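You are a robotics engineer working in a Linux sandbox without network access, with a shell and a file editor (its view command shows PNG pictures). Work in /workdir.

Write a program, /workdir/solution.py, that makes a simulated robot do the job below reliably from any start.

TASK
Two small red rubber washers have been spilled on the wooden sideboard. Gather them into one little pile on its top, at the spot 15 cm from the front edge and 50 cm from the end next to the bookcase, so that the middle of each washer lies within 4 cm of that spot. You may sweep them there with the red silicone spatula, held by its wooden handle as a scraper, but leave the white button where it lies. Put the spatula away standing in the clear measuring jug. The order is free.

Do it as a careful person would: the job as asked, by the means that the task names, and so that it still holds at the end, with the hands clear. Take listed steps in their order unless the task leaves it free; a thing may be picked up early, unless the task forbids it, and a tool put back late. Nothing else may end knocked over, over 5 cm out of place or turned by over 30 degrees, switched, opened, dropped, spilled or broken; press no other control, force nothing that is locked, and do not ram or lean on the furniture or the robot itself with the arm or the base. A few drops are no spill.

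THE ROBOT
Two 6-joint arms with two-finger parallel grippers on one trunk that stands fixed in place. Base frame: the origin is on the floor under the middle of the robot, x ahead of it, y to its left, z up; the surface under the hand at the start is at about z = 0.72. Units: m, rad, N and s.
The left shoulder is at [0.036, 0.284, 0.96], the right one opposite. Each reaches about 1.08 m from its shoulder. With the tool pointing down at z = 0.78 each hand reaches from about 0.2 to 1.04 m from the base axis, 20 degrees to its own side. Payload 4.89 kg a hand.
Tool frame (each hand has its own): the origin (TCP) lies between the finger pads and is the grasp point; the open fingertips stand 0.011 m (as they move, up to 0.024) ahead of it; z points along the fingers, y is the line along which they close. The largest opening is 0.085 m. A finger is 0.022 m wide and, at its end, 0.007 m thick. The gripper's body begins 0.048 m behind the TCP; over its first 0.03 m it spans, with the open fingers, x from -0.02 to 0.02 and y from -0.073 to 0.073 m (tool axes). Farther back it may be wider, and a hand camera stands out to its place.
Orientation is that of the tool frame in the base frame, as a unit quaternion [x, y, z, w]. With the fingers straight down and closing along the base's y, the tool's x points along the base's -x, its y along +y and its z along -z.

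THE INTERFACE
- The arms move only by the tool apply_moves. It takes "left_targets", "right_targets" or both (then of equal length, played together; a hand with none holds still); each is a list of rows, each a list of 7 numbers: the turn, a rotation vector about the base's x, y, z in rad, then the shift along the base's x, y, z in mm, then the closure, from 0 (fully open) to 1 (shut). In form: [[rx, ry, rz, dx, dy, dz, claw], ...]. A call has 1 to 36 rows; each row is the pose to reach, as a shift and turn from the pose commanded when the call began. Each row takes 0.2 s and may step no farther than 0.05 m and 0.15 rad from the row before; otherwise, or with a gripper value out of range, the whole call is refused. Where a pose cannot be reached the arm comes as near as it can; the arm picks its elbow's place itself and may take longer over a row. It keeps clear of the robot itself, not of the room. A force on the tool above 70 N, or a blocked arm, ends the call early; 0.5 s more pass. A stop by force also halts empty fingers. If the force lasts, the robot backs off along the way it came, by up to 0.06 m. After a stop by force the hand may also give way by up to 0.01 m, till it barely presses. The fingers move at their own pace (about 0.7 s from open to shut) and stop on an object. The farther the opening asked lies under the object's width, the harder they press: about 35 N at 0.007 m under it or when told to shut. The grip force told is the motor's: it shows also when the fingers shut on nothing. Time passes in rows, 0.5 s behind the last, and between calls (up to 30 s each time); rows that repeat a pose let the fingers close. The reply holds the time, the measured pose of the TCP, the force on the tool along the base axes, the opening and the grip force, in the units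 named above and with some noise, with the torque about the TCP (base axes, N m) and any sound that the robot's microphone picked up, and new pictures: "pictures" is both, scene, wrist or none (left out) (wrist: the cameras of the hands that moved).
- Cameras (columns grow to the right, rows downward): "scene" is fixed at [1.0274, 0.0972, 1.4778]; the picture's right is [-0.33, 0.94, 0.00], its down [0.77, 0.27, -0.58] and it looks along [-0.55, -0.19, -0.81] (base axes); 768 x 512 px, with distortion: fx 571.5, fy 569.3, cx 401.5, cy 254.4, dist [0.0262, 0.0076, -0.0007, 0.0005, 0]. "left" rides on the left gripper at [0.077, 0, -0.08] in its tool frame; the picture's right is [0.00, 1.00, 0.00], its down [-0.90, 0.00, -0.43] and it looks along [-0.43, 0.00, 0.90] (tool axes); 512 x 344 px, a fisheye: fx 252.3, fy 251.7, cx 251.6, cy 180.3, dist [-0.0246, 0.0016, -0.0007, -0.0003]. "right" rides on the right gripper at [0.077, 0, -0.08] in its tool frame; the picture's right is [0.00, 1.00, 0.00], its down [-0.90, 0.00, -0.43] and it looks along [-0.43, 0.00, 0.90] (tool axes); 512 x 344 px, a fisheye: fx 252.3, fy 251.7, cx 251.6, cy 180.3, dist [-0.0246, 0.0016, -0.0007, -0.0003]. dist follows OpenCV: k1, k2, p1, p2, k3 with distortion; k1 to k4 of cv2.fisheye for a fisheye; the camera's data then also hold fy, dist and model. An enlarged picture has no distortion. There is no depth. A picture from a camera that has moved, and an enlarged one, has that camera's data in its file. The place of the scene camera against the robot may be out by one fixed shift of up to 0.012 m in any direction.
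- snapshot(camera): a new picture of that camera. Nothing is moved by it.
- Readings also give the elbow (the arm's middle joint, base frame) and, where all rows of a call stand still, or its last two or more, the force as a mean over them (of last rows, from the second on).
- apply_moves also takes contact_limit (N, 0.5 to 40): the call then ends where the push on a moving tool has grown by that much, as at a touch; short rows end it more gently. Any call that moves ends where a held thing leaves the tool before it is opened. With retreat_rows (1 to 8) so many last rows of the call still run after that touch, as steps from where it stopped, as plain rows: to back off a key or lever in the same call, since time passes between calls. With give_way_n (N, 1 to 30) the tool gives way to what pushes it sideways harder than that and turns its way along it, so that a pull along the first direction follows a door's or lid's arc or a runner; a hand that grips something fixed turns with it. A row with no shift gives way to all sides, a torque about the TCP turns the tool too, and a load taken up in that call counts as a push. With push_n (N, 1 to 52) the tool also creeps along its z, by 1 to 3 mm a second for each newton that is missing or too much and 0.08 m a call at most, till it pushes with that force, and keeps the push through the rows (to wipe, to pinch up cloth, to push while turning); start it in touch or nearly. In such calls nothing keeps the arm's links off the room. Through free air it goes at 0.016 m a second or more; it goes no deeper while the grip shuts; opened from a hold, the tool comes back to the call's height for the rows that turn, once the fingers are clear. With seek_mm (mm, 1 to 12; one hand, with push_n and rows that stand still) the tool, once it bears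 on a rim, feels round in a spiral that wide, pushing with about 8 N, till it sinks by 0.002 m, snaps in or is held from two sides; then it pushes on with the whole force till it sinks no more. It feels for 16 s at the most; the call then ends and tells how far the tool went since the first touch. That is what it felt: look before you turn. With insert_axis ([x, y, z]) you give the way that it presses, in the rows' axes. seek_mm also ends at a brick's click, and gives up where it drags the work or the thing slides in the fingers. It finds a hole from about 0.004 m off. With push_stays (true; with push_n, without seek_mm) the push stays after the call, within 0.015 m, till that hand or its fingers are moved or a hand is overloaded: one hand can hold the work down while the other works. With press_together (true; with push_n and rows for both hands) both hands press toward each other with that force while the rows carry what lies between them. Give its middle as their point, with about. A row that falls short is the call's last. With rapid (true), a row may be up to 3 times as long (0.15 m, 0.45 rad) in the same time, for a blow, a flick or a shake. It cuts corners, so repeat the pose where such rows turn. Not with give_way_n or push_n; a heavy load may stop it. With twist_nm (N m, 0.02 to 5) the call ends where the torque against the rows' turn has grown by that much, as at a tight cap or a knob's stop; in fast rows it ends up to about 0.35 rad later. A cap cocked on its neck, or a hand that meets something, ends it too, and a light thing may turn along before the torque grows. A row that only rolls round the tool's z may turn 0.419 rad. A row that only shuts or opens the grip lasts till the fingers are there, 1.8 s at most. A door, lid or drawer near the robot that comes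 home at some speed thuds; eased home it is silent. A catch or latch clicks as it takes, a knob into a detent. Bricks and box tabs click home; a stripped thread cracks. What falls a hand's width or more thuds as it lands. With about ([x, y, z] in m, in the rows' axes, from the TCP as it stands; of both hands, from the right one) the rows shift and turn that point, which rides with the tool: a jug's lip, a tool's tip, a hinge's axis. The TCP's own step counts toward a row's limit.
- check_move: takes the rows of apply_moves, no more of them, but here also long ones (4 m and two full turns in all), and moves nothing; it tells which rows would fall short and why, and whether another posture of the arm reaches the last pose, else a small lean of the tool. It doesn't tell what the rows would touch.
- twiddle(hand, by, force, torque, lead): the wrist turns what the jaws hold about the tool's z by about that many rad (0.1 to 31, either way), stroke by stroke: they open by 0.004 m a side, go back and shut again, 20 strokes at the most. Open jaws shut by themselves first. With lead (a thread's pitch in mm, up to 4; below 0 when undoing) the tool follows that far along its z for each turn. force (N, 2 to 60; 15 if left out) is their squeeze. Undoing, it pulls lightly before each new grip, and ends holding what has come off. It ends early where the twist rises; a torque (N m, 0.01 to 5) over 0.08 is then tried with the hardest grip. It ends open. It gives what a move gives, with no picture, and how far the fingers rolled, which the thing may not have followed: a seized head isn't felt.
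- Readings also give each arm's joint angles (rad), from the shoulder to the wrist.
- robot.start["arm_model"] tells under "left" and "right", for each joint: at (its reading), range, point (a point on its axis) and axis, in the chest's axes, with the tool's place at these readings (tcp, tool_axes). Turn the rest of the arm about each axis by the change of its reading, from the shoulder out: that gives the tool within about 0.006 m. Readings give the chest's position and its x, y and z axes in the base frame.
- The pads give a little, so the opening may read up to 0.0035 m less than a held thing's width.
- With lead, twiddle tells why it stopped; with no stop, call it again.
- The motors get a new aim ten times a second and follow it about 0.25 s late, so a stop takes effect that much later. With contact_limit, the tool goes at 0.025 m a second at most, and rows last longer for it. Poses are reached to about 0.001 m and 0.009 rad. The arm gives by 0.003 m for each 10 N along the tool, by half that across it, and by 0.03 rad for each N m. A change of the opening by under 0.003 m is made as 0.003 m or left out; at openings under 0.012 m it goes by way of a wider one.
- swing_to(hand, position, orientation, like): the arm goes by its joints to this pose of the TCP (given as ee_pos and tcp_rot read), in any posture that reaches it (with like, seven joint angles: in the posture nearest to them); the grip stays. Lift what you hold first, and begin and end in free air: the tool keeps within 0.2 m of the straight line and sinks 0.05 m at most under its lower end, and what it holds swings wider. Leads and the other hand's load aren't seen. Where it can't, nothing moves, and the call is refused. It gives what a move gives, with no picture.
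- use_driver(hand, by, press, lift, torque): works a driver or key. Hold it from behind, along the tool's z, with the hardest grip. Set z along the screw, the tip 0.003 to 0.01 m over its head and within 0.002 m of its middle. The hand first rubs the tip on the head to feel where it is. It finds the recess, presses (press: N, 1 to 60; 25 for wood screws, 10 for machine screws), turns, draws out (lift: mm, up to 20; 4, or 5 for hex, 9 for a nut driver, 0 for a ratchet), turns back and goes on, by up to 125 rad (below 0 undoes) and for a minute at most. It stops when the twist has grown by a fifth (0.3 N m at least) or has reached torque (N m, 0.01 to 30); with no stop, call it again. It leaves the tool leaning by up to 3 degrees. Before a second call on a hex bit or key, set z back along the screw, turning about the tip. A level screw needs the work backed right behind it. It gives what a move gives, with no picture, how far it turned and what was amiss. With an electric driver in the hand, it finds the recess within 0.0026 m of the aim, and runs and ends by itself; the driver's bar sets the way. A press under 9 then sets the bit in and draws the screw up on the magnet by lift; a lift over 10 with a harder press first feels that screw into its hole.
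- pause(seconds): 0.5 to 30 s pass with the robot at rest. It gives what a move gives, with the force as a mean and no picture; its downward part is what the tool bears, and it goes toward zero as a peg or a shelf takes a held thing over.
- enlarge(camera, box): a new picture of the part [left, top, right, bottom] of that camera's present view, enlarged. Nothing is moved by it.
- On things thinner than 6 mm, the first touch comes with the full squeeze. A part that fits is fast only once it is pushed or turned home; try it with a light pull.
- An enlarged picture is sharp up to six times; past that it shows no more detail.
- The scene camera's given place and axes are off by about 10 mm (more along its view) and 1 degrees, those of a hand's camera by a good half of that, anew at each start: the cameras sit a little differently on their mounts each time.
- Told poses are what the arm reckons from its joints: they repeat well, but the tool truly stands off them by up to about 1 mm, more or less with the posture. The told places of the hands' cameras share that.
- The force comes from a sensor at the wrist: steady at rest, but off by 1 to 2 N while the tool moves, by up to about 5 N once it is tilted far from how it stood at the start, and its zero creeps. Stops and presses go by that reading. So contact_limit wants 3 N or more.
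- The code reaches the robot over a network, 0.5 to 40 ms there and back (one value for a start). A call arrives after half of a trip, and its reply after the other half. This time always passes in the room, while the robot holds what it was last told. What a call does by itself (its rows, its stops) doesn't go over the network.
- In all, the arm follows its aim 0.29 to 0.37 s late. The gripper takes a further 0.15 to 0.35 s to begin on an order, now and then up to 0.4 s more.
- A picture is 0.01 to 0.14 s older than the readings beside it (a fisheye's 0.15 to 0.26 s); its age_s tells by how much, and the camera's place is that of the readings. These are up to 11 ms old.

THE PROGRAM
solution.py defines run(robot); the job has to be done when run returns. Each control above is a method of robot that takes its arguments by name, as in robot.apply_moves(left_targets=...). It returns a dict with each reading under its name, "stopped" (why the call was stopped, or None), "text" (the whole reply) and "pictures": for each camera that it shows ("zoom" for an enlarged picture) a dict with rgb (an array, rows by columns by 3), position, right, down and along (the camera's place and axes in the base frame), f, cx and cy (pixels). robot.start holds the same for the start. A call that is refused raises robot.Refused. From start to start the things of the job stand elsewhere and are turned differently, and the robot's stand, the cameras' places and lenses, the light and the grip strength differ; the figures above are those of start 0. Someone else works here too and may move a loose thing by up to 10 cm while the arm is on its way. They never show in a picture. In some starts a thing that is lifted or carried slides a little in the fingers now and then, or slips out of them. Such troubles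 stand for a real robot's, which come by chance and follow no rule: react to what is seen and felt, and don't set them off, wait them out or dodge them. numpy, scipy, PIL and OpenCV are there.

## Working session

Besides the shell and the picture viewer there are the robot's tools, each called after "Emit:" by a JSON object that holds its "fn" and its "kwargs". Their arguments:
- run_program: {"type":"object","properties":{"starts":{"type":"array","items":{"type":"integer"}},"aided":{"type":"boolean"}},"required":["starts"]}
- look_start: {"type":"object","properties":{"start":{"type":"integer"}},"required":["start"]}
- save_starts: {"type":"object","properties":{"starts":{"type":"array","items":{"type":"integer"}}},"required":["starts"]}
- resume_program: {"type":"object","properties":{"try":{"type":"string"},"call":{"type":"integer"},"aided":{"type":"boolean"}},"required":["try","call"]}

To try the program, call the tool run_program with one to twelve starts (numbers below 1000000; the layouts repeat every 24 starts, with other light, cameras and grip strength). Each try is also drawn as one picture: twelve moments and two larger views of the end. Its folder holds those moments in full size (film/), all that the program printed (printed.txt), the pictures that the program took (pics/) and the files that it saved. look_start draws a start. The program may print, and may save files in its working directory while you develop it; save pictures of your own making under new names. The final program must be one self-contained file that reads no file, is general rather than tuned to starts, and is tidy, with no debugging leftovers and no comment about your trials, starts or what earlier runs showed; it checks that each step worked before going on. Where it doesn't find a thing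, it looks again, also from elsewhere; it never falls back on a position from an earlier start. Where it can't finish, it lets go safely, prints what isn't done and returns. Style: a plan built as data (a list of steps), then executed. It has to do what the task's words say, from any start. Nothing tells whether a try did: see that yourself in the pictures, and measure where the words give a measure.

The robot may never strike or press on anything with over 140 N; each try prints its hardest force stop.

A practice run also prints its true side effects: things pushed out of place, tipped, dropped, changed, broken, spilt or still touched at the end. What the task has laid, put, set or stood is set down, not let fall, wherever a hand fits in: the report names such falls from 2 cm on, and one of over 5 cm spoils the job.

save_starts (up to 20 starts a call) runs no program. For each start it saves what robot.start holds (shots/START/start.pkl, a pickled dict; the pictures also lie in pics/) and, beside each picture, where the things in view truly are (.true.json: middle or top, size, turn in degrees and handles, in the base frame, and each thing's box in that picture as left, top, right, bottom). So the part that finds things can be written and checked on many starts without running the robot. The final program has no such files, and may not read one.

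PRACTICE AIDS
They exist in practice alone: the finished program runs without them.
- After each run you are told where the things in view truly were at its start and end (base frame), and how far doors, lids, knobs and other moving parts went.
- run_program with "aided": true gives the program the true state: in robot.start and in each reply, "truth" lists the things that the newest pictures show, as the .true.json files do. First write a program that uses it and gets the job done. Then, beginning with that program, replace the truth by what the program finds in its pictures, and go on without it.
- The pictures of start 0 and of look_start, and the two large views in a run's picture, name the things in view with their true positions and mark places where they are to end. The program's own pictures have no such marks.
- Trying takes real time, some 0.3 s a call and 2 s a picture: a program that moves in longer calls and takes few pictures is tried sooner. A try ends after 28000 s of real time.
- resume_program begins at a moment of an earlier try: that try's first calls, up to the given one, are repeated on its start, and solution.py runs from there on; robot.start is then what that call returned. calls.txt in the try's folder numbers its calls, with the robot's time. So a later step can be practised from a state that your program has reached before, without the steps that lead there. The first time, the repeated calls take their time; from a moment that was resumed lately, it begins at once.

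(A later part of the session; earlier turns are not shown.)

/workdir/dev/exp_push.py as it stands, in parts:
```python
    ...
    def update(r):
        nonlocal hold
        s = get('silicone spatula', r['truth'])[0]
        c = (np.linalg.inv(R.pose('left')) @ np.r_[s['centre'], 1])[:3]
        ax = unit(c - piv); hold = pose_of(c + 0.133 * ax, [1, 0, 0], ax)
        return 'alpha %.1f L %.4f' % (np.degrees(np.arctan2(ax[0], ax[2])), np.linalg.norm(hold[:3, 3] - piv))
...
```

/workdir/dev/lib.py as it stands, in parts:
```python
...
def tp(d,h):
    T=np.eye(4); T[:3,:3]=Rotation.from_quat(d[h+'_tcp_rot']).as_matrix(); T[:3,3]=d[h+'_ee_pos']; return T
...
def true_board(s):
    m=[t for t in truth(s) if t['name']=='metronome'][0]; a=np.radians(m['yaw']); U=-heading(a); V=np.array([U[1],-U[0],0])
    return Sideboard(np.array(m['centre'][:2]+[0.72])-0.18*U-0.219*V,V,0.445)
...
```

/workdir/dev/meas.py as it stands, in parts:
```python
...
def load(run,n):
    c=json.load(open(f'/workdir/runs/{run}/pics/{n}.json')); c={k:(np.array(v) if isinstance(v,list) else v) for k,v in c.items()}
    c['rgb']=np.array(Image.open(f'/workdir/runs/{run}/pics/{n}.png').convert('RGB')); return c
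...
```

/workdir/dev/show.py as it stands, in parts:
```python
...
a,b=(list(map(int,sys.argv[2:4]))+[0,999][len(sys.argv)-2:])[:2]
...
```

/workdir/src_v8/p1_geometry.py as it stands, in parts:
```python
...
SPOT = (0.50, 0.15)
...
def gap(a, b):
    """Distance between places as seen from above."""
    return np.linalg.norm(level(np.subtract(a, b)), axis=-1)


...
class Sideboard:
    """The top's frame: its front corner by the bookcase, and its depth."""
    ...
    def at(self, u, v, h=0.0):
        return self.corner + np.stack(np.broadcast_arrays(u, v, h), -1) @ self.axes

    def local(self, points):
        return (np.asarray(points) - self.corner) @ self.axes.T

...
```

Emit:
{"fn": "run_program", "kwargs": {"starts": [144,145,146,147,148,149,150,151,152,153,154,155], "aided": false}}

```text
start 144: the program ran to its end; ended at 320 s after 196 calls; force stops 0; side effects: none; picture: runs/034_start144/film.png
truly, at the start (base frame, m): tap washer middle [0.567, -0.197, 0.722], turned -36.0 degrees; teak sideboard top top [0.971, 0.019, 0.72], turned -135.0 degrees; tap washer middle [0.639, -0.115, 0.722], turned -48.0 degrees; silicone spatula middle [0.798, -0.167, 0.726], turned -122.0 degrees; water jug top [0.73, -0.022, 0.724], turned 47.0 degrees; metronome rod middle [0.486, -0.373, 0.855], turned to 0.0 degrees (shut -32.0, open 32.0); metronome middle [0.53, -0.417, 0.825], turned -135.0 degrees; metronome catch middle [0.481, -0.368, 0.782], slid to 0.0 (shut 0.0, open 0.04); coat button middle [0.682, -0.378, 0.722], turned 45.0 degrees; measuring jug middle [0.74, -0.011, 0.792], turned 47.0 degrees; top teak sideboard drawer middle [0.551, -0.306, 0.597], slid to 0.0 (shut 0.0, open 0.338)
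truly, at the end (base frame, m): tap washer middle [0.687, -0.157, 0.722], turned -40.0 degrees; teak sideboard top top [0.971, 0.019, 0.72], turned -135.0 degrees; tap washer middle [0.689, -0.128, 0.722], turned -43.0 degrees; silicone spatula middle [0.774, -0.012, 0.849], turned -168.0 degrees; water jug top [0.73, -0.022, 0.724], turned 48.0 degrees; book middle [0.338, -0.687, 1.216], turned -135.0 degrees
truly, parts that move: metronome rod turns from -32 (shut) to 32 (open) degrees: 0 at the start, 0 to 0 on the way, 0 at the end; metronome catch slides from 0 (shut) to 40 (open) mm: 0 at the start, 0 to 0 on the way, 0 at the end; top teak sideboard drawer slides from 0 (shut) to 338 (open) mm: 0 at the start, 0 to 0 on the way, 0 at the end; record player tone arm turns from 0 (shut) to 44 (open) degrees: 0 at the start, 0 to 0 on the way, 0 at the end; metronome key turns from 0 (shut) to 360 (open) degrees: 0 at the start, 0 to 0 on the way, 0 at the end; middle teak sideboard drawer slides from 0 (shut) to 338 (open) mm: 0 at the start, 0 to 0 on the way, 0 at the end; right teak sideboard door turns from 0 (shut) to 108 (open) degrees: 0 at the start, 0 to 0 on the way, 0 at the end
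Trying to sweep the washers together at the spot: the spatula slipped out of the fingers.
Trying to take the spatula by its handle: the spatula slipped out of the fingers.
Done: the washers lie at the spot
Done: the spatula stands in the jug
Done: the hands are clear

start 145: the program ran to its end; ended at 262 s after 151 calls; force stops 0; side effects: none; picture: runs/034_start145/film.png
truly, at the start (base frame, m): tap washer middle [0.53, -0.251, 0.722], turned 99.0 degrees; teak sideboard top top [0.971, 0.019, 0.72], turned -135.0 degrees; tap washer middle [0.633, -0.163, 0.722], turned 151.0 degrees; silicone spatula middle [0.784, -0.199, 0.726], turned -150.0 degrees; water jug top [0.769, 0.006, 0.724], turned -125.0 degrees; metronome rod middle [0.486, -0.373, 0.855], turned to 0.0 degrees (shut -32.0, open 32.0); metronome middle [0.53, -0.417, 0.825], turned -135.0 degrees; metronome catch middle [0.481, -0.368, 0.782], slid to 0.0 (shut 0.0, open 0.04); metronome key middle [0.476, -0.471, 0.75], turned to 0.0 degrees (shut 0.0, open 360.0); coat button middle [0.645, -0.416, 0.722], turned 45.0 degrees; measuring jug middle [0.761, -0.006, 0.792], turned -125.0 degrees; top teak sideboard drawer middle [0.551, -0.306, 0.597], slid to 0.0 (shut 0.0, open 0.338)
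truly, at the end (base frame, m): tap washer middle [0.693, -0.151, 0.722], turned 86.0 degrees; teak sideboard top top [0.971, 0.019, 0.72], turned -135.0 degrees; tap washer middle [0.715, -0.142, 0.722], turned 142.0 degrees; silicone spatula middle [0.735, -0.016, 0.844], turned 31.0 degrees; water jug top [0.769, 0.006, 0.724], turned -125.0 degrees; book middle [0.338, -0.687, 1.216], turned -135.0 degrees
truly, parts that move: metronome rod turns from -32 (shut) to 32 (open) degrees: 0 at the start, 0 to 0 on the way, 0 at the end; metronome catch slides from 0 (shut) to 40 (open) mm: 0 at the start, 0 to 0 on the way, 0 at the end; metronome key turns from 0 (shut) to 360 (open) degrees: 0 at the start, 0 to 0 on the way, 0 at the end; top teak sideboard drawer slides from 0 (shut) to 338 (open) mm: 0 at the start, 0 to 0 on the way, 0 at the end; record player tone arm turns from 0 (shut) to 44 (open) degrees: 0 at the start, 0 to 0 on the way, 0 at the end; middle teak sideboard drawer slides from 0 (shut) to 338 (open) mm: 0 at the start, 0 to 0 on the way, 0 at the end; right teak sideboard door turns from 0 (shut) to 108 (open) degrees: 0 at the start, 0 to 0 on the way, 0 at the end
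Done: the washers lie at the spot
Done: the spatula stands in the jug
Done: the hands are clear

start 146: the program ran to its end; ended at 374 s after 227 calls; force stops 0; side effects: none; picture: runs/034_start146/film.png
truly, at the start (base frame, m): tap washer middle [0.529, -0.255, 0.722], turned 114.0 degrees; teak sideboard top top [0.971, 0.019, 0.72], turned -135.0 degrees; tap washer middle [0.807, 0.046, 0.722], turned 88.0 degrees; silicone spatula middle [0.822, -0.18, 0.726], turned -123.0 degrees; metronome rod middle [0.486, -0.373, 0.855], turned to 0.0 degrees (shut -32.0, open 32.0); metronome middle [0.53, -0.417, 0.825], turned -135.0 degrees; metronome catch middle [0.481, -0.368, 0.782], slid to 0.0 (shut 0.0, open 0.04); metronome key middle [0.476, -0.471, 0.75], turned to 0.0 degrees (shut 0.0, open 360.0); coat button middle [0.696, -0.365, 0.722], turned 45.0 degrees; top teak sideboard drawer middle [0.551, -0.306, 0.597], slid to 0.0 (shut 0.0, open 0.338)
truly, at the end (base frame, m): tap washer middle [0.692, -0.15, 0.722], turned 137.0 degrees; teak sideboard top top [0.971, 0.019, 0.72], turned -135.0 degrees; tap washer middle [0.719, -0.125, 0.722], turned 101.0 degrees; silicone spatula middle [1.0, 0.144, 0.844], turned 14.0 degrees; book middle [0.338, -0.687, 1.216], turned -135.0 degrees
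truly, parts that move: metronome rod turns from -32 (shut) to 32 (open) degrees: 0 at the start, 0 to 0 on the way, 0 at the end; metronome catch slides from 0 (shut) to 40 (open) mm: 0 at the start, 0 to 0 on the way, 0 at the end; metronome key turns from 0 (shut) to 360 (open) degrees: 0 at the start, 0 to 0 on the way, 0 at the end; top teak sideboard drawer slides from 0 (shut) to 338 (open) mm: 0 at the start, 0 to 0 on the way, 0 at the end; record player tone arm turns from 0 (shut) to 44 (open) degrees: 0 at the start, 0 to 0 on the way, 0 at the end; middle teak sideboard drawer slides from 0 (shut) to 338 (open) mm: 0 at the start, 0 to 0 on the way, 0 at the end; right teak sideboard door turns from 0 (shut) to 108 (open) degrees: 0 at the start, 0 to 0 on the way, 0 at the end
Trying to sweep the washers together at the spot: the spatula slipped out of the fingers.
Trying to take the spatula by its handle: the spatula slipped out of the fingers.
Done: the washers lie at the spot
Done: the spatula stands in the jug
Done: the hands are clear

start 147: the program ran to its end; ended at 545 s after 331 calls; force stops 0; side effects: none; picture: runs/034_start147/film.png
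truly, at the start (base frame, m): tap washer middle [0.364, -0.415, 0.722], turned -102.0 degrees; teak sideboard top top [0.971, 0.019, 0.72], turned -135.0 degrees; tap washer middle [0.626, -0.173, 0.722], turned -67.0 degrees; silicone spatula middle [0.737, -0.072, 0.726], turned 133.0 degrees; water jug top [1.051, 0.141, 0.724], turned -151.0 degrees; metronome rod middle [0.486, -0.373, 0.855], turned to 0.0 degrees (shut -32.0, open 32.0); metronome middle [0.53, -0.417, 0.825], turned -135.0 degrees; metronome catch middle [0.481, -0.368, 0.782], slid to 0.0 (shut 0.0, open 0.04); metronome key middle [0.476, -0.471, 0.75], turned to 0.0 degrees (shut 0.0, open 360.0); coat button middle [0.667, -0.393, 0.722], turned 45.0 degrees; top teak sideboard drawer middle [0.551, -0.306, 0.597], slid to 0.0 (shut 0.0, open 0.338)
truly, at the end (base frame, m): tap washer middle [0.694, -0.151, 0.722], turned -140.0 degrees; teak sideboard top top [0.971, 0.019, 0.72], turned -135.0 degrees; tap washer middle [0.708, -0.131, 0.722], turned -40.0 degrees; silicone spatula middle [1.004, 0.128, 0.854], turned 18.0 degrees; book middle [0.338, -0.687, 1.216], turned -135.0 degrees
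truly, parts that move: metronome rod turns from -32 (shut) to 32 (open) degrees: 0 at the start, 0 to 0 on the way, 0 at the end; metronome catch slides from 0 (shut) to 40 (open) mm: 0 at the start, 0 to 0 on the way, 0 at the end; metronome key turns from 0 (shut) to 360 (open) degrees: 0 at the start, 0 to 0 on the way, 0 at the end; top teak sideboard drawer slides from 0 (shut) to 338 (open) mm: 0 at the start, 0 to 0 on the way, 0 at the end; record player tone arm turns from 0 (shut) to 44 (open) degrees: 0 at the start, 0 to 0 on the way, 0 at the end; right teak sideboard door turns from 0 (shut) to 108 (open) degrees: 0 at the start, 0 to 0 on the way, 0 at the end; middle teak sideboard drawer slides from 0 (shut) to 338 (open) mm: 0 at the start, 0 to 0 on the way, 0 at the end
Trying to sweep the washers together at the spot: the spatula slipped out of the fingers.
Trying to take the spatula by its handle: the spatula slipped out of the fingers.
Trying to sweep the washers together at the spot: the spatula slipped out of the fingers.
Trying to sweep the washers together at the spot: the spatula slipped out of the fingers.
Trying to stand the spatula in the jug: the spatula slipped out of the fingers.
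Done: the washers lie at the spot
Done: the spatula stands in the jug
Done: the hands are clear

start 148: the program ran to its end; ended at 342 s after 215 calls; force stops 0; side effects: none; picture: runs/034_start148/film.png
truly, at the start (base frame, m): tap washer middle [0.56, -0.209, 0.722], turned 129.0 degrees; teak sideboard top top [0.971, 0.019, 0.72], turned -135.0 degrees; tap washer middle [0.756, 0.015, 0.722], turned -46.0 degrees; silicone spatula middle [0.919, -0.095, 0.726], turned -166.0 degrees; water jug top [1.0, 0.229, 0.724], turned 86.0 degrees; metronome rod middle [0.486, -0.373, 0.855], turned to 0.0 degrees (shut -32.0, open 32.0); metronome catch middle [0.481, -0.368, 0.782], slid to 0.0 (shut 0.0, open 0.04); metronome middle [0.53, -0.417, 0.825], turned -135.0 degrees; metronome key middle [0.476, -0.471, 0.75], turned to 0.0 degrees (shut 0.0, open 360.0); top teak sideboard drawer middle [0.551, -0.306, 0.597], slid to 0.0 (shut 0.0, open 0.338); coat button middle [0.803, -0.257, 0.722], turned 45.0 degrees; measuring jug middle [1.001, 0.244, 0.792], turned 86.0 degrees
truly, at the end (base frame, m): tap washer middle [0.699, -0.155, 0.722], turned 135.0 degrees; teak sideboard top top [0.971, 0.019, 0.72], turned -135.0 degrees; tap washer middle [0.727, -0.116, 0.722], turned -37.0 degrees; silicone spatula middle [0.966, 0.209, 0.843], turned 34.0 degrees; water jug top [1.0, 0.229, 0.724], turned 86.0 degrees; book middle [0.338, -0.687, 1.216], turned -135.0 degrees
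truly, parts that move: metronome rod turns from -32 (shut) to 32 (open) degrees: 0 at the start, 0 to 0 on the way, 0 at the end; metronome catch slides from 0 (shut) to 40 (open) mm: 0 at the start, 0 to 0 on the way, 0 at the end; metronome key turns from 0 (shut) to 360 (open) degrees: 0 at the start, 0 to 0 on the way, 0 at the end; top teak sideboard drawer slides from 0 (shut) to 338 (open) mm: 0 at the start, 0 to 0 on the way, 0 at the end; record player tone arm turns from 0 (shut) to 44 (open) degrees: 0 at the start, 0 to 0 on the way, 0 at the end; right teak sideboard door turns from 0 (shut) to 108 (open) degrees: 0 at the start, 0 to 0 on the way, 0 at the end; middle teak sideboard drawer slides from 0 (shut) to 338 (open) mm: 0 at the start, 0 to 0 on the way, 0 at the end
Done: the washers lie at the spot
Done: the spatula stands in the jug
Done: the hands are clear

start 149: the program ran to its end; ended at 281 s after 174 calls; force stops 0; side effects: none; picture: runs/034_start149/film.png
truly, at the start (base frame, m): tap washer middle [0.358, -0.393, 0.722], turned 2.0 degrees; teak sideboard top top [0.936, -0.016, 0.72], turned -135.0 degrees; tap washer middle [0.568, -0.187, 0.722], turned 105.0 degrees; silicone spatula middle [0.773, -0.107, 0.726], turned 113.0 degrees; water jug top [0.906, 0.023, 0.724], turned 106.0 degrees; metronome rod middle [0.451, -0.409, 0.855], turned to 0.0 degrees (shut -32.0, open 32.0); metronome middle [0.495, -0.453, 0.825], turned -135.0 degrees; metronome catch middle [0.445, -0.403, 0.782], slid to 0.0 (shut 0.0, open 0.04); coat button middle [0.625, -0.436, 0.722], turned 45.0 degrees; measuring jug middle [0.902, 0.037, 0.792], turned 106.0 degrees; top teak sideboard drawer middle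 [0.516, -0.341, 0.597], slid to 0.0 (shut 0.0, open 0.338)
truly, at the end (base frame, m): tap washer middle [0.65, -0.19, 0.722], turned -28.0 degrees; teak sideboard top top [0.936, -0.016, 0.72], turned -135.0 degrees; tap washer middle [0.679, -0.167, 0.722], turned 115.0 degrees; silicone spatula middle [0.867, 0.018, 0.843], turned 5.0 degrees; water jug top [0.906, 0.023, 0.724], turned 106.0 degrees
truly, parts that move: metronome rod turns from -32 (shut) to 32 (open) degrees: 0 at the start, 0 to 0 on the way, 0 at the end; metronome catch slides from 0 (shut) to 40 (open) mm: 0 at the start, 0 to 0 on the way, 0 at the end; top teak sideboard drawer slides from 0 (shut) to 338 (open) mm: 0 at the start, 0 to 0 on the way, 0 at the end; record player tone arm turns from 0 (shut) to 44 (open) degrees: 0 at the start, 0 to 0 on the way, 0 at the end; right teak sideboard door turns from 0 (shut) to 108 (open) degrees: 0 at the start, 0 to 0 on the way, 0 at the end; metronome key turns from 0 (shut) to 360 (open) degrees: 0 at the start, 0 to 0 on the way, 0 at the end
Done: the washers lie at the spot
Done: the spatula stands in the jug
Done: the hands are clear

start 150: the program ran to its end; ended at 184 s after 98 calls; force stops 0; side effects: none; picture: runs/034_start150/film.png
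truly, at the start (base frame, m): tap washer middle [0.624, -0.161, 0.722], turned 22.0 degrees; teak sideboard top top [1.006, 0.054, 0.72], turned -135.0 degrees; tap washer middle [0.678, -0.098, 0.722], turned 41.0 degrees; silicone spatula middle [0.931, -0.086, 0.726], turned 106.0 degrees; water jug top [1.004, 0.171, 0.724], turned 102.0 degrees; metronome rod middle [0.522, -0.338, 0.855], turned to 0.0 degrees (shut -32.0, open 32.0); metronome middle [0.566, -0.382, 0.825], turned -135.0 degrees; metronome catch middle [0.516, -0.332, 0.782], slid to 0.0 (shut 0.0, open 0.04); coat button middle [0.737, -0.323, 0.722], turned 45.0 degrees; top teak sideboard drawer middle [0.587, -0.271, 0.597], slid to 0.0 (shut 0.0, open 0.338); measuring jug middle [1.001, 0.185, 0.792], turned 102.0 degrees
truly, at the end (base frame, m): tap washer middle [0.721, -0.119, 0.722], turned 17.0 degrees; teak sideboard top top [1.006, 0.054, 0.72], turned -135.0 degrees; tap washer middle [0.75, -0.099, 0.722], turned 41.0 degrees; silicone spatula middle [0.964, 0.162, 0.843], turned 15.0 degrees; water jug top [1.003, 0.171, 0.724], turned 102.0 degrees; book middle [0.374, -0.651, 1.216], turned -135.0 degrees; book middle [0.364, -0.675, 1.215], turned -135.0 degrees; book middle [0.346, -0.685, 1.219], turned -135.0 degrees
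truly, parts that move: metronome rod turns from -32 (shut) to 32 (open) degrees: 0 at the start, 0 to 0 on the way, 0 at the end; metronome catch slides from 0 (shut) to 40 (open) mm: 0 at the start, 0 to 0 on the way, 0 at the end; top teak sideboard drawer slides from 0 (shut) to 338 (open) mm: 0 at the start, 0 to 0 on the way, 0 at the end; metronome key turns from 0 (shut) to 360 (open) degrees: 0 at the start, 0 to 0 on the way, 0 at the end; right teak sideboard door turns from 0 (shut) to 108 (open) degrees: 0 at the start, 0 to 0 on the way, 0 at the end; record player tone arm turns from 0 (shut) to 44 (open) degrees: 0 at the start, 0 to 0 on the way, 0 at the end
Done: the washers lie at the spot
Done: the spatula stands in the jug
Done: the hands are clear

start 151: the program ran to its end; ended at 180 s after 98 calls; force stops 0; side effects: none; picture: runs/034_start151/film.png
truly, at the start (base frame, m): tap washer middle [0.63, -0.131, 0.722], turned 75.0 degrees; tap washer middle [0.699, -0.082, 0.722], turned 163.0 degrees; silicone spatula middle [0.87, -0.096, 0.726], turned 39.0 degrees; water jug top [0.815, 0.097, 0.724], turned -65.0 degrees; metronome rod middle [0.522, -0.338, 0.855], turned to 0.0 degrees (shut -32.0, open 32.0); metronome middle [0.566, -0.382, 0.825], turned -135.0 degrees; metronome catch middle [0.516, -0.332, 0.782], slid to 0.0 (shut 0.0, open 0.04); coat button middle [0.74, -0.32, 0.722], turned 45.0 degrees; measuring jug middle [0.821, 0.083, 0.792], turned -65.0 degrees; top teak sideboard drawer middle [0.587, -0.271, 0.597], slid to 0.0 (shut 0.0, open 0.338)
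truly, at the end (base frame, m): tap washer middle [0.726, -0.116, 0.722], turned 71.0 degrees; teak sideboard top top [1.006, 0.054, 0.72], turned -135.0 degrees; tap washer middle [0.749, -0.098, 0.722], turned 168.0 degrees; silicone spatula middle [0.784, 0.073, 0.843], turned 36.0 degrees; book middle [0.374, -0.651, 1.216], turned -135.0 degrees; book middle [0.364, -0.675, 1.215], turned -135.0 degrees; book middle [0.346, -0.685, 1.219], turned -135.0 degrees
truly, parts that move: metronome rod turns from -32 (shut) to 32 (open) degrees: 0 at the start, 0 to 0 on the way, 0 at the end; metronome catch slides from 0 (shut) to 40 (open) mm: 0 at the start, 0 to 0 on the way, 0 at the end; top teak sideboard drawer slides from 0 (shut) to 338 (open) mm: 0 at the start, 0 to 0 on the way, 0 at the end; metronome key turns from 0 (shut) to 360 (open) degrees: 0 at the start, 0 to 0 on the way, 0 at the end; right teak sideboard door turns from 0 (shut) to 108 (open) degrees: 0 at the start, 0 to 0 on the way, 0 at the end; middle teak sideboard drawer slides from 0 (shut) to 338 (open) mm: 0 at the start, 0 to 0 on the way, 0 at the end
Done: the washers lie at the spot
Done: the spatula stands in the jug
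Done: the hands are clear

start 152: the program crashed; ended at 327 s after 207 calls; force stops 0; side effects: bowl scraper is still touched; picture: runs/034_start152/film.png
truly, at the start (base frame, m): tap washer middle [0.598, -0.163, 0.722], turned -91.0 degrees; teak sideboard top top [0.971, 0.019, 0.72], turned -135.0 degrees; tap washer middle [0.746, -0.043, 0.722], turned -69.0 degrees; silicone spatula middle [1.021, 0.037, 0.726], turned 152.0 degrees; water jug top [1.054, 0.223, 0.724], turned 129.0 degrees; metronome rod middle [0.486, -0.373, 0.855], turned to 0.0 degrees (shut -32.0, open 32.0); metronome middle [0.53, -0.417, 0.825], turned -135.0 degrees; metronome catch middle [0.481, -0.368, 0.782], slid to 0.0 (shut 0.0, open 0.04); metronome key middle [0.476, -0.471, 0.75], turned to 0.0 degrees (shut 0.0, open 360.0); coat button middle [0.784, -0.277, 0.722], turned 45.0 degrees; top teak sideboard drawer middle [0.551, -0.306, 0.597], slid to 0.0 (shut 0.0, open 0.338)
truly, at the end (base frame, m): tap washer middle [0.688, -0.159, 0.722], turned -108.0 degrees; teak sideboard top top [0.971, 0.019, 0.72], turned -135.0 degrees; tap washer middle [0.723, -0.13, 0.722], turned -97.0 degrees; silicone spatula middle [0.677, -0.154, 0.877], turned -173.0 degrees; water jug top [1.054, 0.223, 0.724], turned 129.0 degrees; coat button middle [0.79, -0.278, 0.722], turned 51.0 degrees; metronome rod middle [0.486, -0.373, 0.855], turned to 0.0 degrees (shut -32.0, open 32.0); metronome catch middle [0.481, -0.368, 0.782], slid to 0.0 (shut 0.0, open 0.04); metronome middle [0.53, -0.417, 0.825], turned -135.0 degrees; top teak sideboard drawer middle [0.551, -0.306, 0.597], slid to 0.0 (shut 0.0, open 0.338); metronome key middle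 [0.476, -0.471, 0.75], turned to 0.0 degrees (shut 0.0, open 360.0); book middle [0.338, -0.687, 1.216], turned -135.0 degrees
truly, parts that move: metronome rod turns from -32 (shut) to 32 (open) degrees: 0 at the start, 0 to 0 on the way, 0 at the end; metronome catch slides from 0 (shut) to 40 (open) mm: 0 at the start, 0 to 0 on the way, 0 at the end; metronome key turns from 0 (shut) to 360 (open) degrees: 0 at the start, 0 to 0 on the way, 0 at the end; top teak sideboard drawer slides from 0 (shut) to 338 (open) mm: 0 at the start, 0 to 0 on the way, 0 at the end; record player tone arm turns from 0 (shut) to 44 (open) degrees: 0 at the start, 0 to 0 on the way, 0 at the end; right teak sideboard door turns from 0 (shut) to 108 (open) degrees: 0 at the start, 0 to 0 on the way, 0 at the end; middle teak sideboard drawer slides from 0 (shut) to 338 (open) mm: 0 at the start, 0 to 0 on the way, 0 at the end
Trying to sweep the washers together at the spot: the spatula slipped out of the fingers.
Trying to take the spatula by its handle: the spatula slipped out of the fingers.
Trying to take the spatula by its handle: the spatula slipped out of the fingers.
Traceback (most recent call last):
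  File "solution.py", line 1727, in run
    _run(rec)
    ~~~~^^^^^
  File "solution.py", line 1693, in run
    step.action(job)
    ~~~~~~~~~~~^^^^^
  File "solution.py", line 1556, in sweep
    hand, room, name = job.left, job.room, strays(job)[0]
                                           ~~~~~~~~~~~^^^
IndexError: list index out of range

start 153: the program ran to its end; ended at 212 s after 114 calls; force stops 0; side effects: none; picture: runs/034_start153/film.png
truly, at the start (base frame, m): tap washer middle [0.568, -0.223, 0.722], turned -143.0 degrees; teak sideboard top top [0.971, 0.019, 0.72], turned -135.0 degrees; tap washer middle [0.661, -0.114, 0.722], turned -45.0 degrees; silicone spatula middle [0.89, -0.106, 0.726], turned 119.0 degrees; metronome rod middle [0.486, -0.373, 0.855], turned to 0.0 degrees (shut -32.0, open 32.0); metronome middle [0.53, -0.417, 0.825], turned -135.0 degrees; metronome catch middle [0.481, -0.368, 0.782], slid to 0.0 (shut 0.0, open 0.04); metronome key middle [0.476, -0.471, 0.75], turned to 0.0 degrees (shut 0.0, open 360.0); coat button middle [0.786, -0.275, 0.722], turned 45.0 degrees; top teak sideboard drawer middle [0.551, -0.306, 0.597], slid to 0.0 (shut 0.0, open 0.338); measuring jug middle [1.053, 0.103, 0.792], turned -109.0 degrees
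truly, at the end (base frame, m): tap washer middle [0.701, -0.157, 0.722], turned -151.0 degrees; teak sideboard top top [0.971, 0.019, 0.72], turned -135.0 degrees; tap washer middle [0.696, -0.127, 0.722], turned -39.0 degrees; silicone spatula middle [1.019, 0.111, 0.843], turned 13.0 degrees; water jug top [1.058, 0.117, 0.724], turned -109.0 degrees; book middle [0.338, -0.687, 1.216], turned -135.0 degrees
truly, parts that move: metronome rod turns from -32 (shut) to 32 (open) degrees: 0 at the start, 0 to 0 on the way, 0 at the end; metronome catch slides from 0 (shut) to 40 (open) mm: 0 at the start, 0 to 0 on the way, 0 at the end; metronome key turns from 0 (shut) to 360 (open) degrees: 0 at the start, 0 to 0 on the way, 0 at the end; top teak sideboard drawer slides from 0 (shut) to 338 (open) mm: 0 at the start, 0 to 0 on the way, 0 at the end; record player tone arm turns from 0 (shut) to 44 (open) degrees: 0 at the start, 0 to 0 on the way, 0 at the end; right teak sideboard door turns from 0 (shut) to 108 (open) degrees: 0 at the start, 0 to 0 on the way, 0 at the end
Done: the washers lie at the spot
Done: the spatula stands in the jug
Done: the hands are clear

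start 154: the program ran to its end; ended at 192 s after 105 calls; force stops 0; side effects: none; picture: runs/034_start154/film.png
truly, at the start (base frame, m): tap washer middle [0.629, -0.149, 0.722], turned 45.0 degrees; teak sideboard top top [1.006, 0.054, 0.72], turned -135.0 degrees; tap washer middle [0.733, -0.059, 0.722], turned -97.0 degrees; silicone spatula middle [1.002, 0.004, 0.726], turned -122.0 degrees; water jug top [1.068, 0.295, 0.724], turned -55.0 degrees; metronome rod middle [0.522, -0.338, 0.855], turned to 0.0 degrees (shut -32.0, open 32.0); metronome catch middle [0.516, -0.332, 0.782], slid to 0.0 (shut 0.0, open 0.04); metronome middle [0.566, -0.382, 0.825], turned -135.0 degrees; coat button middle [0.827, -0.234, 0.722], turned 45.0 degrees; top teak sideboard drawer middle [0.587, -0.271, 0.597], slid to 0.0 (shut 0.0, open 0.338)
truly, at the end (base frame, m): tap washer middle [0.716, -0.121, 0.722], turned 48.0 degrees; teak sideboard top top [1.006, 0.054, 0.72], turned -135.0 degrees; tap washer middle [0.747, -0.084, 0.722], turned -93.0 degrees; silicone spatula middle [1.031, 0.281, 0.844], turned 22.0 degrees; book middle [0.374, -0.651, 1.216], turned -135.0 degrees; book middle [0.364, -0.675, 1.215], turned -135.0 degrees; book middle [0.346, -0.685, 1.219], turned -135.0 degrees
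truly, parts that move: metronome rod turns from -32 (shut) to 32 (open) degrees: 0 at the start, 0 to 0 on the way, 0 at the end; metronome catch slides from 0 (shut) to 40 (open) mm: 0 at the start, 0 to 0 on the way, 0 at the end; top teak sideboard drawer slides from 0 (shut) to 338 (open) mm: 0 at the start, 0 to 0 on the way, 0 at the end; metronome key turns from 0 (shut) to 360 (open) degrees: 0 at the start, 0 to 0 on the way, 0 at the end; record player tone arm turns from 0 (shut) to 44 (open) degrees: 0 at the start, 0 to 0 on the way, 0 at the end; right teak sideboard door turns from 0 (shut) to 108 (open) degrees: 0 at the start, 0 to 0 on the way, 0 at the end; record player platter turns from 0 (shut) to 360 (open) degrees: 0 at the start, 0 to 0 on the way, 0 at the end
Done: the washers lie at the spot
Done: the spatula stands in the jug
Done: the hands are clear

start 155: the program ran to its end; ended at 258 s after 138 calls; force stops 0; side effects: none; picture: runs/034_start155/film.png
truly, at the start (base frame, m): tap washer middle [0.624, -0.18, 0.722], turned 98.0 degrees; teak sideboard top top [0.971, 0.019, 0.72], turned -135.0 degrees; tap washer middle [0.756, -0.059, 0.722], turned 1.0 degrees; silicone spatula middle [0.977, 0.044, 0.726], turned 47.0 degrees; water jug top [0.97, 0.233, 0.724], turned 55.0 degrees; metronome rod middle [0.486, -0.373, 0.855], turned to 0.0 degrees (shut -32.0, open 32.0); metronome catch middle [0.481, -0.368, 0.782], slid to 0.0 (shut 0.0, open 0.04); metronome middle [0.53, -0.417, 0.825], turned -135.0 degrees; metronome key middle [0.476, -0.471, 0.75], turned to 0.0 degrees (shut 0.0, open 360.0); coat button middle [0.778, -0.283, 0.722], turned 45.0 degrees; top teak sideboard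 drawer middle [0.551, -0.306, 0.597], slid to 0.0 (shut 0.0, open 0.338)
truly, at the end (base frame, m): tap washer middle [0.701, -0.164, 0.722], turned 75.0 degrees; teak sideboard top top [0.971, 0.019, 0.72], turned -135.0 degrees; tap washer middle [0.687, -0.129, 0.722], turned -3.0 degrees; silicone spatula middle [0.938, 0.196, 0.844], turned 47.0 degrees; water jug top [0.97, 0.233, 0.724], turned 55.0 degrees; book middle [0.338, -0.687, 1.216], turned -135.0 degrees
truly, parts that move: metronome rod turns from -32 (shut) to 32 (open) degrees: 0 at the start, 0 to 0 on the way, 0 at the end; metronome catch slides from 0 (shut) to 40 (open) mm: 0 at the start, 0 to 0 on the way, 0 at the end; metronome key turns from 0 (shut) to 360 (open) degrees: 0 at the start, 0 to 0 on the way, 0 at the end; top teak sideboard drawer slides from 0 (shut) to 338 (open) mm: 0 at the start, 0 to 0 on the way, 0 at the end; record player tone arm turns from 0 (shut) to 44 (open) degrees: 0 at the start, 0 to 0 on the way, 0 at the end; right teak sideboard door turns from 0 (shut) to 108 (open) degrees: 0 at the start, 0 to 0 on the way, 0 at the end
Trying to stand the spatula in the jug: the spatula slipped out of the fingers.
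Done: the washers lie at the spot
Done: the spatula stands in the jug
Done: the hands are clear
```

```bash
cd /workdir; ls runs/034_start148; cat > /tmp/fin.py <<'EOF'
exec(open('/workdir/dev/lib.py').read())
np.set_printoptions(legacy='1.25',suppress=True,linewidth=200)
T={144:[(0.687,-0.157),(0.689,-0.128)],145:[(0.693,-0.151),(0.715,-0.142)],146:[(0.692,-0.15),(0.719,-0.125)],147:[(0.694,-0.151),(0.708,-0.131)],148:[(0.699,-0.155),(0.727,-0.116)],149:[(0.65,-0.19),(0.679,-0.167)],150:[(0.721,-0.119),(0.75,-0.099)],151:[(0.726,-0.116),(0.749,-0.098)],152:[(0.688,-0.159),(0.723,-0.13)],153:[(0.701,-0.157),(0.696,-0.127)],154:[(0.716,-0.121),(0.747,-0.084)],155:[(0.701,-0.164),(0.687,-0.129)]}
for n,t in T.items():
    log=pickle.load(open(f'/workdir/runs/034_start{n}/log.pkl','rb')); st=log[-1][2]['state']; B=true_board(n); b=Sideboard(st['board']['corner'],st['board']['backward'],st['board']['depth'])
    g=B.at(*SPOT); t=[np.array([*x,.722]) for x in t]; w=list(st['washers'].values())
    if gap(w[0],t[0])>gap(w[1],t[0]): w=w[::-1]
    f=lambda d:(1000*B.axes@d)[:2].round().astype(int)
    print(n,'spot err',f(b.at(*SPOT)-g),'washer err',f(w[0]-t[0]),f(w[1]-t[1]),'true',f(t[0]-g),f(t[1]-g),[round(1000*gap(x,g)) for x in t],'seen',[round(1000*gap(x,b.at(*SPOT))) for x in w],'apart',round(1000*gap(*t)),'sweeps',sum(r['stack'][-2:]==['set_blade_down','move'] for _,_,r in log))
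EOF
OMP_NUM_THREADS=1 python3 /tmp/fin.py; OMP_NUM_THREADS=1 python3 dev/show.py 034_start152 | grep -E "w0|search|look_at" | cut -c1-140 | head -20
```

```text
calls.txt
film
film.png
log.pkl
pics
printed.txt
solution.py
144 spot err [0 1] washer err [1 0] [1 0] true [-25  -4] [ -3 -23] [25, 23] seen [25, 24] apart 29 sweeps 9
145 spot err [0 2] washer err [1 1] [2 3] true [-17  -4] [5 5] [17, 8] seen [16, 10] apart 24 sweeps 4
146 spot err [1 2] washer err [1 0] [0 0] true [-17  -5] [20 -4] [17, 20] seen [18, 20] apart 37 sweeps 8
147 spot err [0 2] washer err [ 2 -1] [ 1 -1] true [-16  -3] [ 8 -7] [16, 11] seen [16, 13] apart 24 sweeps 10
148 spot err [-1  1] washer err [-1  0] [-2  0] true [-15   3] [32 -5] [16, 32] seen [15, 32] apart 48 sweeps 10
149 spot err [-1  1] washer err [0 1] [0 0] true [-24  -7] [12 -3] [26, 13] seen [25, 13] apart 37 sweeps 6
150 spot err [-2  0] washer err [ 0 -1] [ 0 -1] true [-24  -7] [10 -1] [26, 10] seen [25, 12] apart 35 sweeps 2
151 spot err [0 0] washer err [ 0 -3] [ 0 -2] true [-19  -6] [10 -2] [20, 11] seen [21, 11] apart 29 sweeps 2
152 spot err [2 2] washer err [ 2 -5] [0 2] true [-26  -2] [19  3] [26, 20] seen [28, 17] apart 45 sweeps 9
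153 spot err [-4  1] washer err [-1 -1] [0 0] true [-15   6] [  2 -19] [16, 19] seen [13, 21] apart 30 sweeps 3
154 spot err [-1  1] washer err [1 1] [1 0] true [-29  -9] [ 19 -14] [31, 23] seen [29, 25] apart 48 sweeps 3
155 spot err [-1  1] washer err [ 0 -1] [0 0] true [-20  11] [ -5 -24] [23, 24] seen [21, 25] apart 38 sweeps 3
28 take_spat>lay_down>confirm><genexpr>>look_at>travel l t64 [551  68 169]  w46 F1 
29 take_spat>lay_down>confirm><genexpr>>look_at>look l 
49 sweep>confirm><genexpr>>look_at>travel l t100 [544 156 244] tip[568 142  24] w17 F1 
50 sweep>confirm><genexpr>>look_at>look l 
62 sweep>confirm><genexpr>>look_at>travel l t115 [530 167 243] tip[550 155  23] w17 F1 
63 sweep>confirm><genexpr>>look_at>look l 
75 sweep>confirm><genexpr>>look_at>travel l t130 [519 173 243] tip[540 163  23] w17 F2 
76 sweep>confirm><genexpr>>look_at>look l 
82 sweep l t139 [545 139 221] tip[564 127   0] w0 F2 stopped in row
84 search>go_to_out>travel l t143 [483   1 330]  w46 F1 
85 search>look l 
93 take_spat>pick_up l t156 [481 181  60] tip[581 112  41] w0 F1 stopped in row
95 search>go_to_out>travel l t162 [422  82 330]  w46 F1 
96 search>look l 
105 take_spat>lay_down>travel l t178 [512 156  60] tip[524  35  42] w0 F1 stopped in row
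107 search>go_to_out>travel l t184 [296 -58 330]  w46 F1 
108 search>look l 
122 take_spat>lay_down>confirm><genexpr>>look_at>travel l t213 [627 144 110]  w45 F0 
123 take_spat>lay_down>confirm><genexpr>>look_at>look l 
143 sweep>confirm><genexpr>>look_at>travel l t248 [509  90 248] tip[527  77  23] w18 F2 
```

```bash
cd /workdir && cat > dev/strokes.py <<'EOF'
"""strokes.py RUNS: one line per set-down with its pushes (washer positions as perceived, relative to the spot)"""
exec(open('/workdir/dev/lib.py').read())
np.set_printoptions(legacy='1.25',suppress=True,linewidth=200)
for run in sys.argv[1:]:
    log=pickle.load(open(f'/workdir/runs/{run}/log.pkl','rb')); T=true_board(int(run.split('start')[1])); d={}; print(run,end='')
    f=lambda p:'(%d,%d)'%tuple((1000*(T.local(p)[:2]-SPOT)).round())
    for i,(n,k,r) in enumerate(log):
        d.update(r)
        if n!='apply_moves': continue
        s=r['stack']; H=r['state']['holds'][0]; W=r['state']['washers']
        if s[-2:]==['set_blade_down','move']:
            B=tp(d,'left')@H; print('\n ',i,'t%.0f'%d['clock'],'W',f(W[0]),f(W[1]),'tip',f(B[:3,3]),'x',(T.axes@B[:3,0]).round(1),end=' ')
        elif s==['sweep','move'] and 'contact_limit' in k: print('P'+('!' if r['stopped'] else '')+f((tp(d,'left')@H)[:3,3]),end=' ')
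        elif 'confirm' in s and s[0]=='sweep': print('C',end=' ')
        if H is not None and d['left_grip_width']<.005: print('SLIP',end=' ')
    W=log[-1][2]['state']['washers']; print('\n  end',f(W[0]),f(W[1]))
EOF
OMP_NUM_THREADS=1 python3 dev/strokes.py 034_start148 034_start152 034_start144 034_start149 034_start154
```

```text
034_start148
  44 t96 W (-154,-56) (144,-76) tip (-180,-68) x [-0.9 -0.4  0.1] P(-148,-55) P(-128,-45) P(-109,-37) P(-99,-33) P(-80,-26) 
  64 t122 W (-67,-19) (143,-76) tip (-93,-31) x [-0.9 -0.4  0.1] P(-65,-18) P(-47,-10) P(-41,-8) P(-27,0) 
  81 t147 W (-16,4) (145,-76) tip (169,-91) x [ 0.9 -0.5  0.1] P(141,-74) C 
  94 t163 W (-17,4) (128,-68) tip (154,-81) x [ 0.9 -0.5  0.1] P(124,-69) C 
  107 t178 W (-17,4) (113,-59) tip (138,-72) x [ 0.9 -0.5  0.1] P(108,-57) C 
  120 t192 W (-17,4) (97,-49) tip (120,-63) x [ 0.8 -0.5  0.1] P(94,-47) C 
  133 t208 W (-17,4) (84,-40) tip (108,-55) x [ 0.8 -0.5  0.1] P(81,-36) C 
  162 t258 W (-17,5) (70,-27) tip (94,-40) x [ 0.9 -0.5  0.1] P(64,-26) C 
  175 t274 W (-16,4) (54,-17) tip (79,-29) x [ 0.9 -0.5  0.1] P(55,-18) C 
  188 t288 W (-17,4) (43,-11) tip (67,-23) x [ 0.9 -0.5  0.1] P(43,-9) C 
  end (-16,3) (31,-5)
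034_start152
  42 t92 W (-92,-62) (97,-41) tip (121,-56) x [ 0.8 -0.5  0.1] P!(100,-44) C 
  55 t107 W (-91,-62) (89,-36) tip (114,-50) x [ 0.9 -0.5  0.1] P(84,-33) C 
  68 t122 W (-92,-61) (74,-27) tip (98,-40) x [ 0.9 -0.5  0.1] P(74,-25) C 
  81 t136 W (-91,-61) (63,-23) tip (87,-38) x [ 0.8 -0.5  0.1] P!(64,-23) SLIP SLIP SLIP 
  136 t240 W (-92,-61) (66,-26) tip (90,-41) x [ 0.8 -0.5  0.1] P(63,-25) C 
  149 t255 W (-92,-61) (47,-11) tip (72,-25) x [ 0.9 -0.5  0.1] P(47,-11) C 
  162 t270 W (-92,-61) (37,-6) tip (62,-20) x [ 0.8 -0.5  0.1] P(41,-8) C 
  175 t286 W (-92,-61) (31,-3) tip (55,-19) x [ 0.8 -0.5  0.1] P(30,-2) C 
  188 t305 W (-91,-60) (19,4) tip (-115,-76) x [-0.8 -0.6  0.1] P(-89,-58) P(-71,-46) P(-56,-34) P(-41,-23) P(-37,-15) P!(-34,-16) 
  end (-24,-7) (19,4)
034_start144SLIP SLIP 
  83 t174 W (-136,-61) (-29,-68) tip (-43,-93) x [-0.5 -0.9  0.1] P(-26,-63) 
  93 t186 W (-136,-61) (-20,-52) tip (-33,-78) x [-0.5 -0.9  0.1] P(-17,-46) 
  103 t198 W (-135,-61) (-13,-40) tip (-26,-65) x [-0.5 -0.9  0.1] P(-12,-38) 
  113 t210 W (-136,-62) (-7,-29) tip (-20,-56) x [-0.5 -0.9  0.1] P!(-10,-35) 
  124 t225 W (-136,-61) (-3,-23) tip (-162,-73) x [-0.9 -0.5  0.1] P(-131,-59) P(-117,-51) P(-99,-40) 
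  140 t244 W (-86,-34) (-2,-22) tip (-110,-46) x [-0.9 -0.4  0.1] P(-80,-33) 
  150 t256 W (-70,-25) (-3,-23) tip (-94,-38) x [-0.9 -0.4  0.1] P(-70,-23) 
  160 t268 W (-56,-18) (-2,-23) tip (-80,-31) x [-0.9 -0.4  0.1] P(-56,-17) 
  170 t280 W (-40,-11) (-2,-23) tip (-65,-23) x [-0.9 -0.4  0.1] P(-39,-11) C 
  end (-24,-4) (-2,-23)
034_start149
  42 t86 W (-82,-68) (-375,-70) tip (-105,-85) x [-0.8 -0.6  0.1] P(-78,-66) P(-64,-53) P!(-63,-53) 
  56 t103 W (-52,-44) (-375,-70) tip (-75,-62) x [-0.8 -0.6  0.1] P(-48,-41) P(-33,-31) P(-18,-20) P(-2,-6) 
  74 t136 W (12,-3) (-375,-70) tip (-405,-71) x [ 1.   0.1 -0.1] P!(-385,-70) P(-357,-70) P(-340,-64) P(-323,-65) P(-309,-63) P(-289,-60) P(-272,-61) 
  100 t169 W (12,-3) (-260,-59) tip (-287,-60) x [ 1.   0.1 -0.1] P(-256,-58) P(-239,-56) P(-222,-56) P(-204,-51) P(-184,-53) P(-163,-50) P(-149,-49) P(-132,-48) 
  129 t205 W (12,-3) (-118,-42) tip (-145,-52) x [ 0.9  0.4 -0.1] P(-112,-40) P(-94,-33) P(-73,-25) P(-66,-20) P(-49,-17) 
  149 t230 W (12,-3) (-38,-7) tip (-64,-12) x [ 1.   0.2 -0.1] P(-37,-7) 
  end (12,-3) (-24,-7)
034_start154
  45 t100 W (-110,-50) (25,-40) tip (36,-68) x [ 0.4 -0.9  0.1] P(26,-39) C 
  58 t114 W (-110,-50) (24,-25) tip (34,-51) x [ 0.3 -0.9  0.1] P(24,-24) C 
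  71 t131 W (-109,-50) (20,-13) tip (-136,-63) x [-0.9 -0.4  0.1] P(-105,-49) P(-90,-39) P(-71,-34) P(-54,-24) P(-37,-15) 
  end (-29,-9) (20,-13)
```

```bash
cd /workdir && cat > /tmp/btn.py <<'EOF'
exec(open('/workdir/dev/lib.py').read())
np.set_printoptions(legacy='1.25',suppress=True,linewidth=200)
log=pickle.load(open('/workdir/runs/034_start152/log.pkl','rb')); T=true_board(152); last=None
for i,(n,k,r) in enumerate(log):
    st=r.get('state')
    if not st or st['button'] is None: continue
    s=str((1000*T.local(st['button'])[:2]).round())+(' sp %s %s'%((1000*T.local(st['spatula'][:3,3])[:2]).round(),(T.axes@st['spatula'][:3,2]).round(2)[:2]) if st['spatula'] is not None else '')
    if s!=last and 70<i<135: print(i,s,r['stack'][:3])
    last=s
EOF
OMP_NUM_THREADS=1 python3 /tmp/btn.py; ls runs/034_start152/pics | head -60 | tr '\n' ' '; cat dev/mont.py
```

```text
72 [458. 301.] ['sweep', 'move']
75 [458. 300.] ['sweep', 'confirm', '<genexpr>']
78 [459. 301.] ['sweep', 'travel', 'move']
81 [458. 301.] ['sweep', 'set_blade_down', 'move']
87 [459. 301.] sp [583. 112.] [ 0.83 -0.56] ['take_spatula', 'pick_up', 'travel']
90 [459. 301.] sp [581. 113.] [ 0.83 -0.56] ['take_spatula', 'pick_up', 'move']
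93 [459. 301.] ['take_spatula', 'pick_up', 'move']
98 [459. 301.] sp [581. 108.] [ 0.81 -0.59] ['take_spatula', 'pick_up', 'travel']
101 [459. 301.] sp [581. 108.] [ 0.8  -0.59] ['take_spatula', 'pick_up', 'move']
104 [459. 301.] ['take_spatula', 'pick_up', 'move']
110 [463. 306.] sp [554.  56.] [ 0.41 -0.91] ['take_spatula', 'pick_up', 'travel']
113 [462. 307.] sp [553.  57.] [ 0.41 -0.91] ['take_spatula', 'pick_up', 'move']
116 [462. 307.] ['take_spatula', 'pick_up', 'move']
120 [462. 307.] sp [628. 181.] [0.01 1.  ] ['take_spatula', 'lay_down', 'open_to']
125 [462. 307.] sp [628. 184.] [0.02 1.  ] ['take_spatula', 'pick_up', 'travel']
128 [462. 306.] sp [628. 184.] [0.01 1.  ] ['take_spatula', 'pick_up', 'move']
131 [462. 306.] ['take_spatula', 'pick_up', 'move']
000_left.json 000_left.png 000_right.json 000_right.png 000_scene.json 000_scene.png 004_scene.json 004_scene.png 005_left.json 005_left.png 006_right.json 006_right.png 009_left.json 009_left.png 011_left.json 011_left.png 014_left.json 014_left.png 016_left.json 016_left.png 019_left.json 019_left.png 023_left.json 023_left.png 024_scene.json 024_scene.png 037_left.json 037_left.png 038_scene.json 038_scene.png 040_left.json 040_left.png 041_scene.json 041_scene.png 050_left.json 050_left.png 051_scene.json 051_scene.png 055_left.json 055_left.png 056_scene.json 056_scene.png 058_left.json 058_left.png 059_scene.json 059_scene.png 061_left.json 061_left.png 062_scene.json 062_scene.png 064_left.json 064_left.png 065_scene.json 065_scene.png 069_left.json 069_left.png 070_scene.json 070_scene.png 072_left.json 072_left.png import sys
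from PIL import Image
def mont(files,out='/tmp/a.png',cols=3,size=(512,344)):
    rows=(len(files)+cols-1)//cols
    M=Image.new('RGB',(cols*size[0],rows*size[1]))
    for i,f in enumerate(files): M.paste(Image.open(f).convert('RGB').resize(size),((i%cols)*size[0],(i//cols)*size[1]))
    M.save(out)
if __name__=='__main__':
    d=sys.argv[1]; mont([f'{d}/pics/{n}.png' for n in sys.argv[2:]])
```

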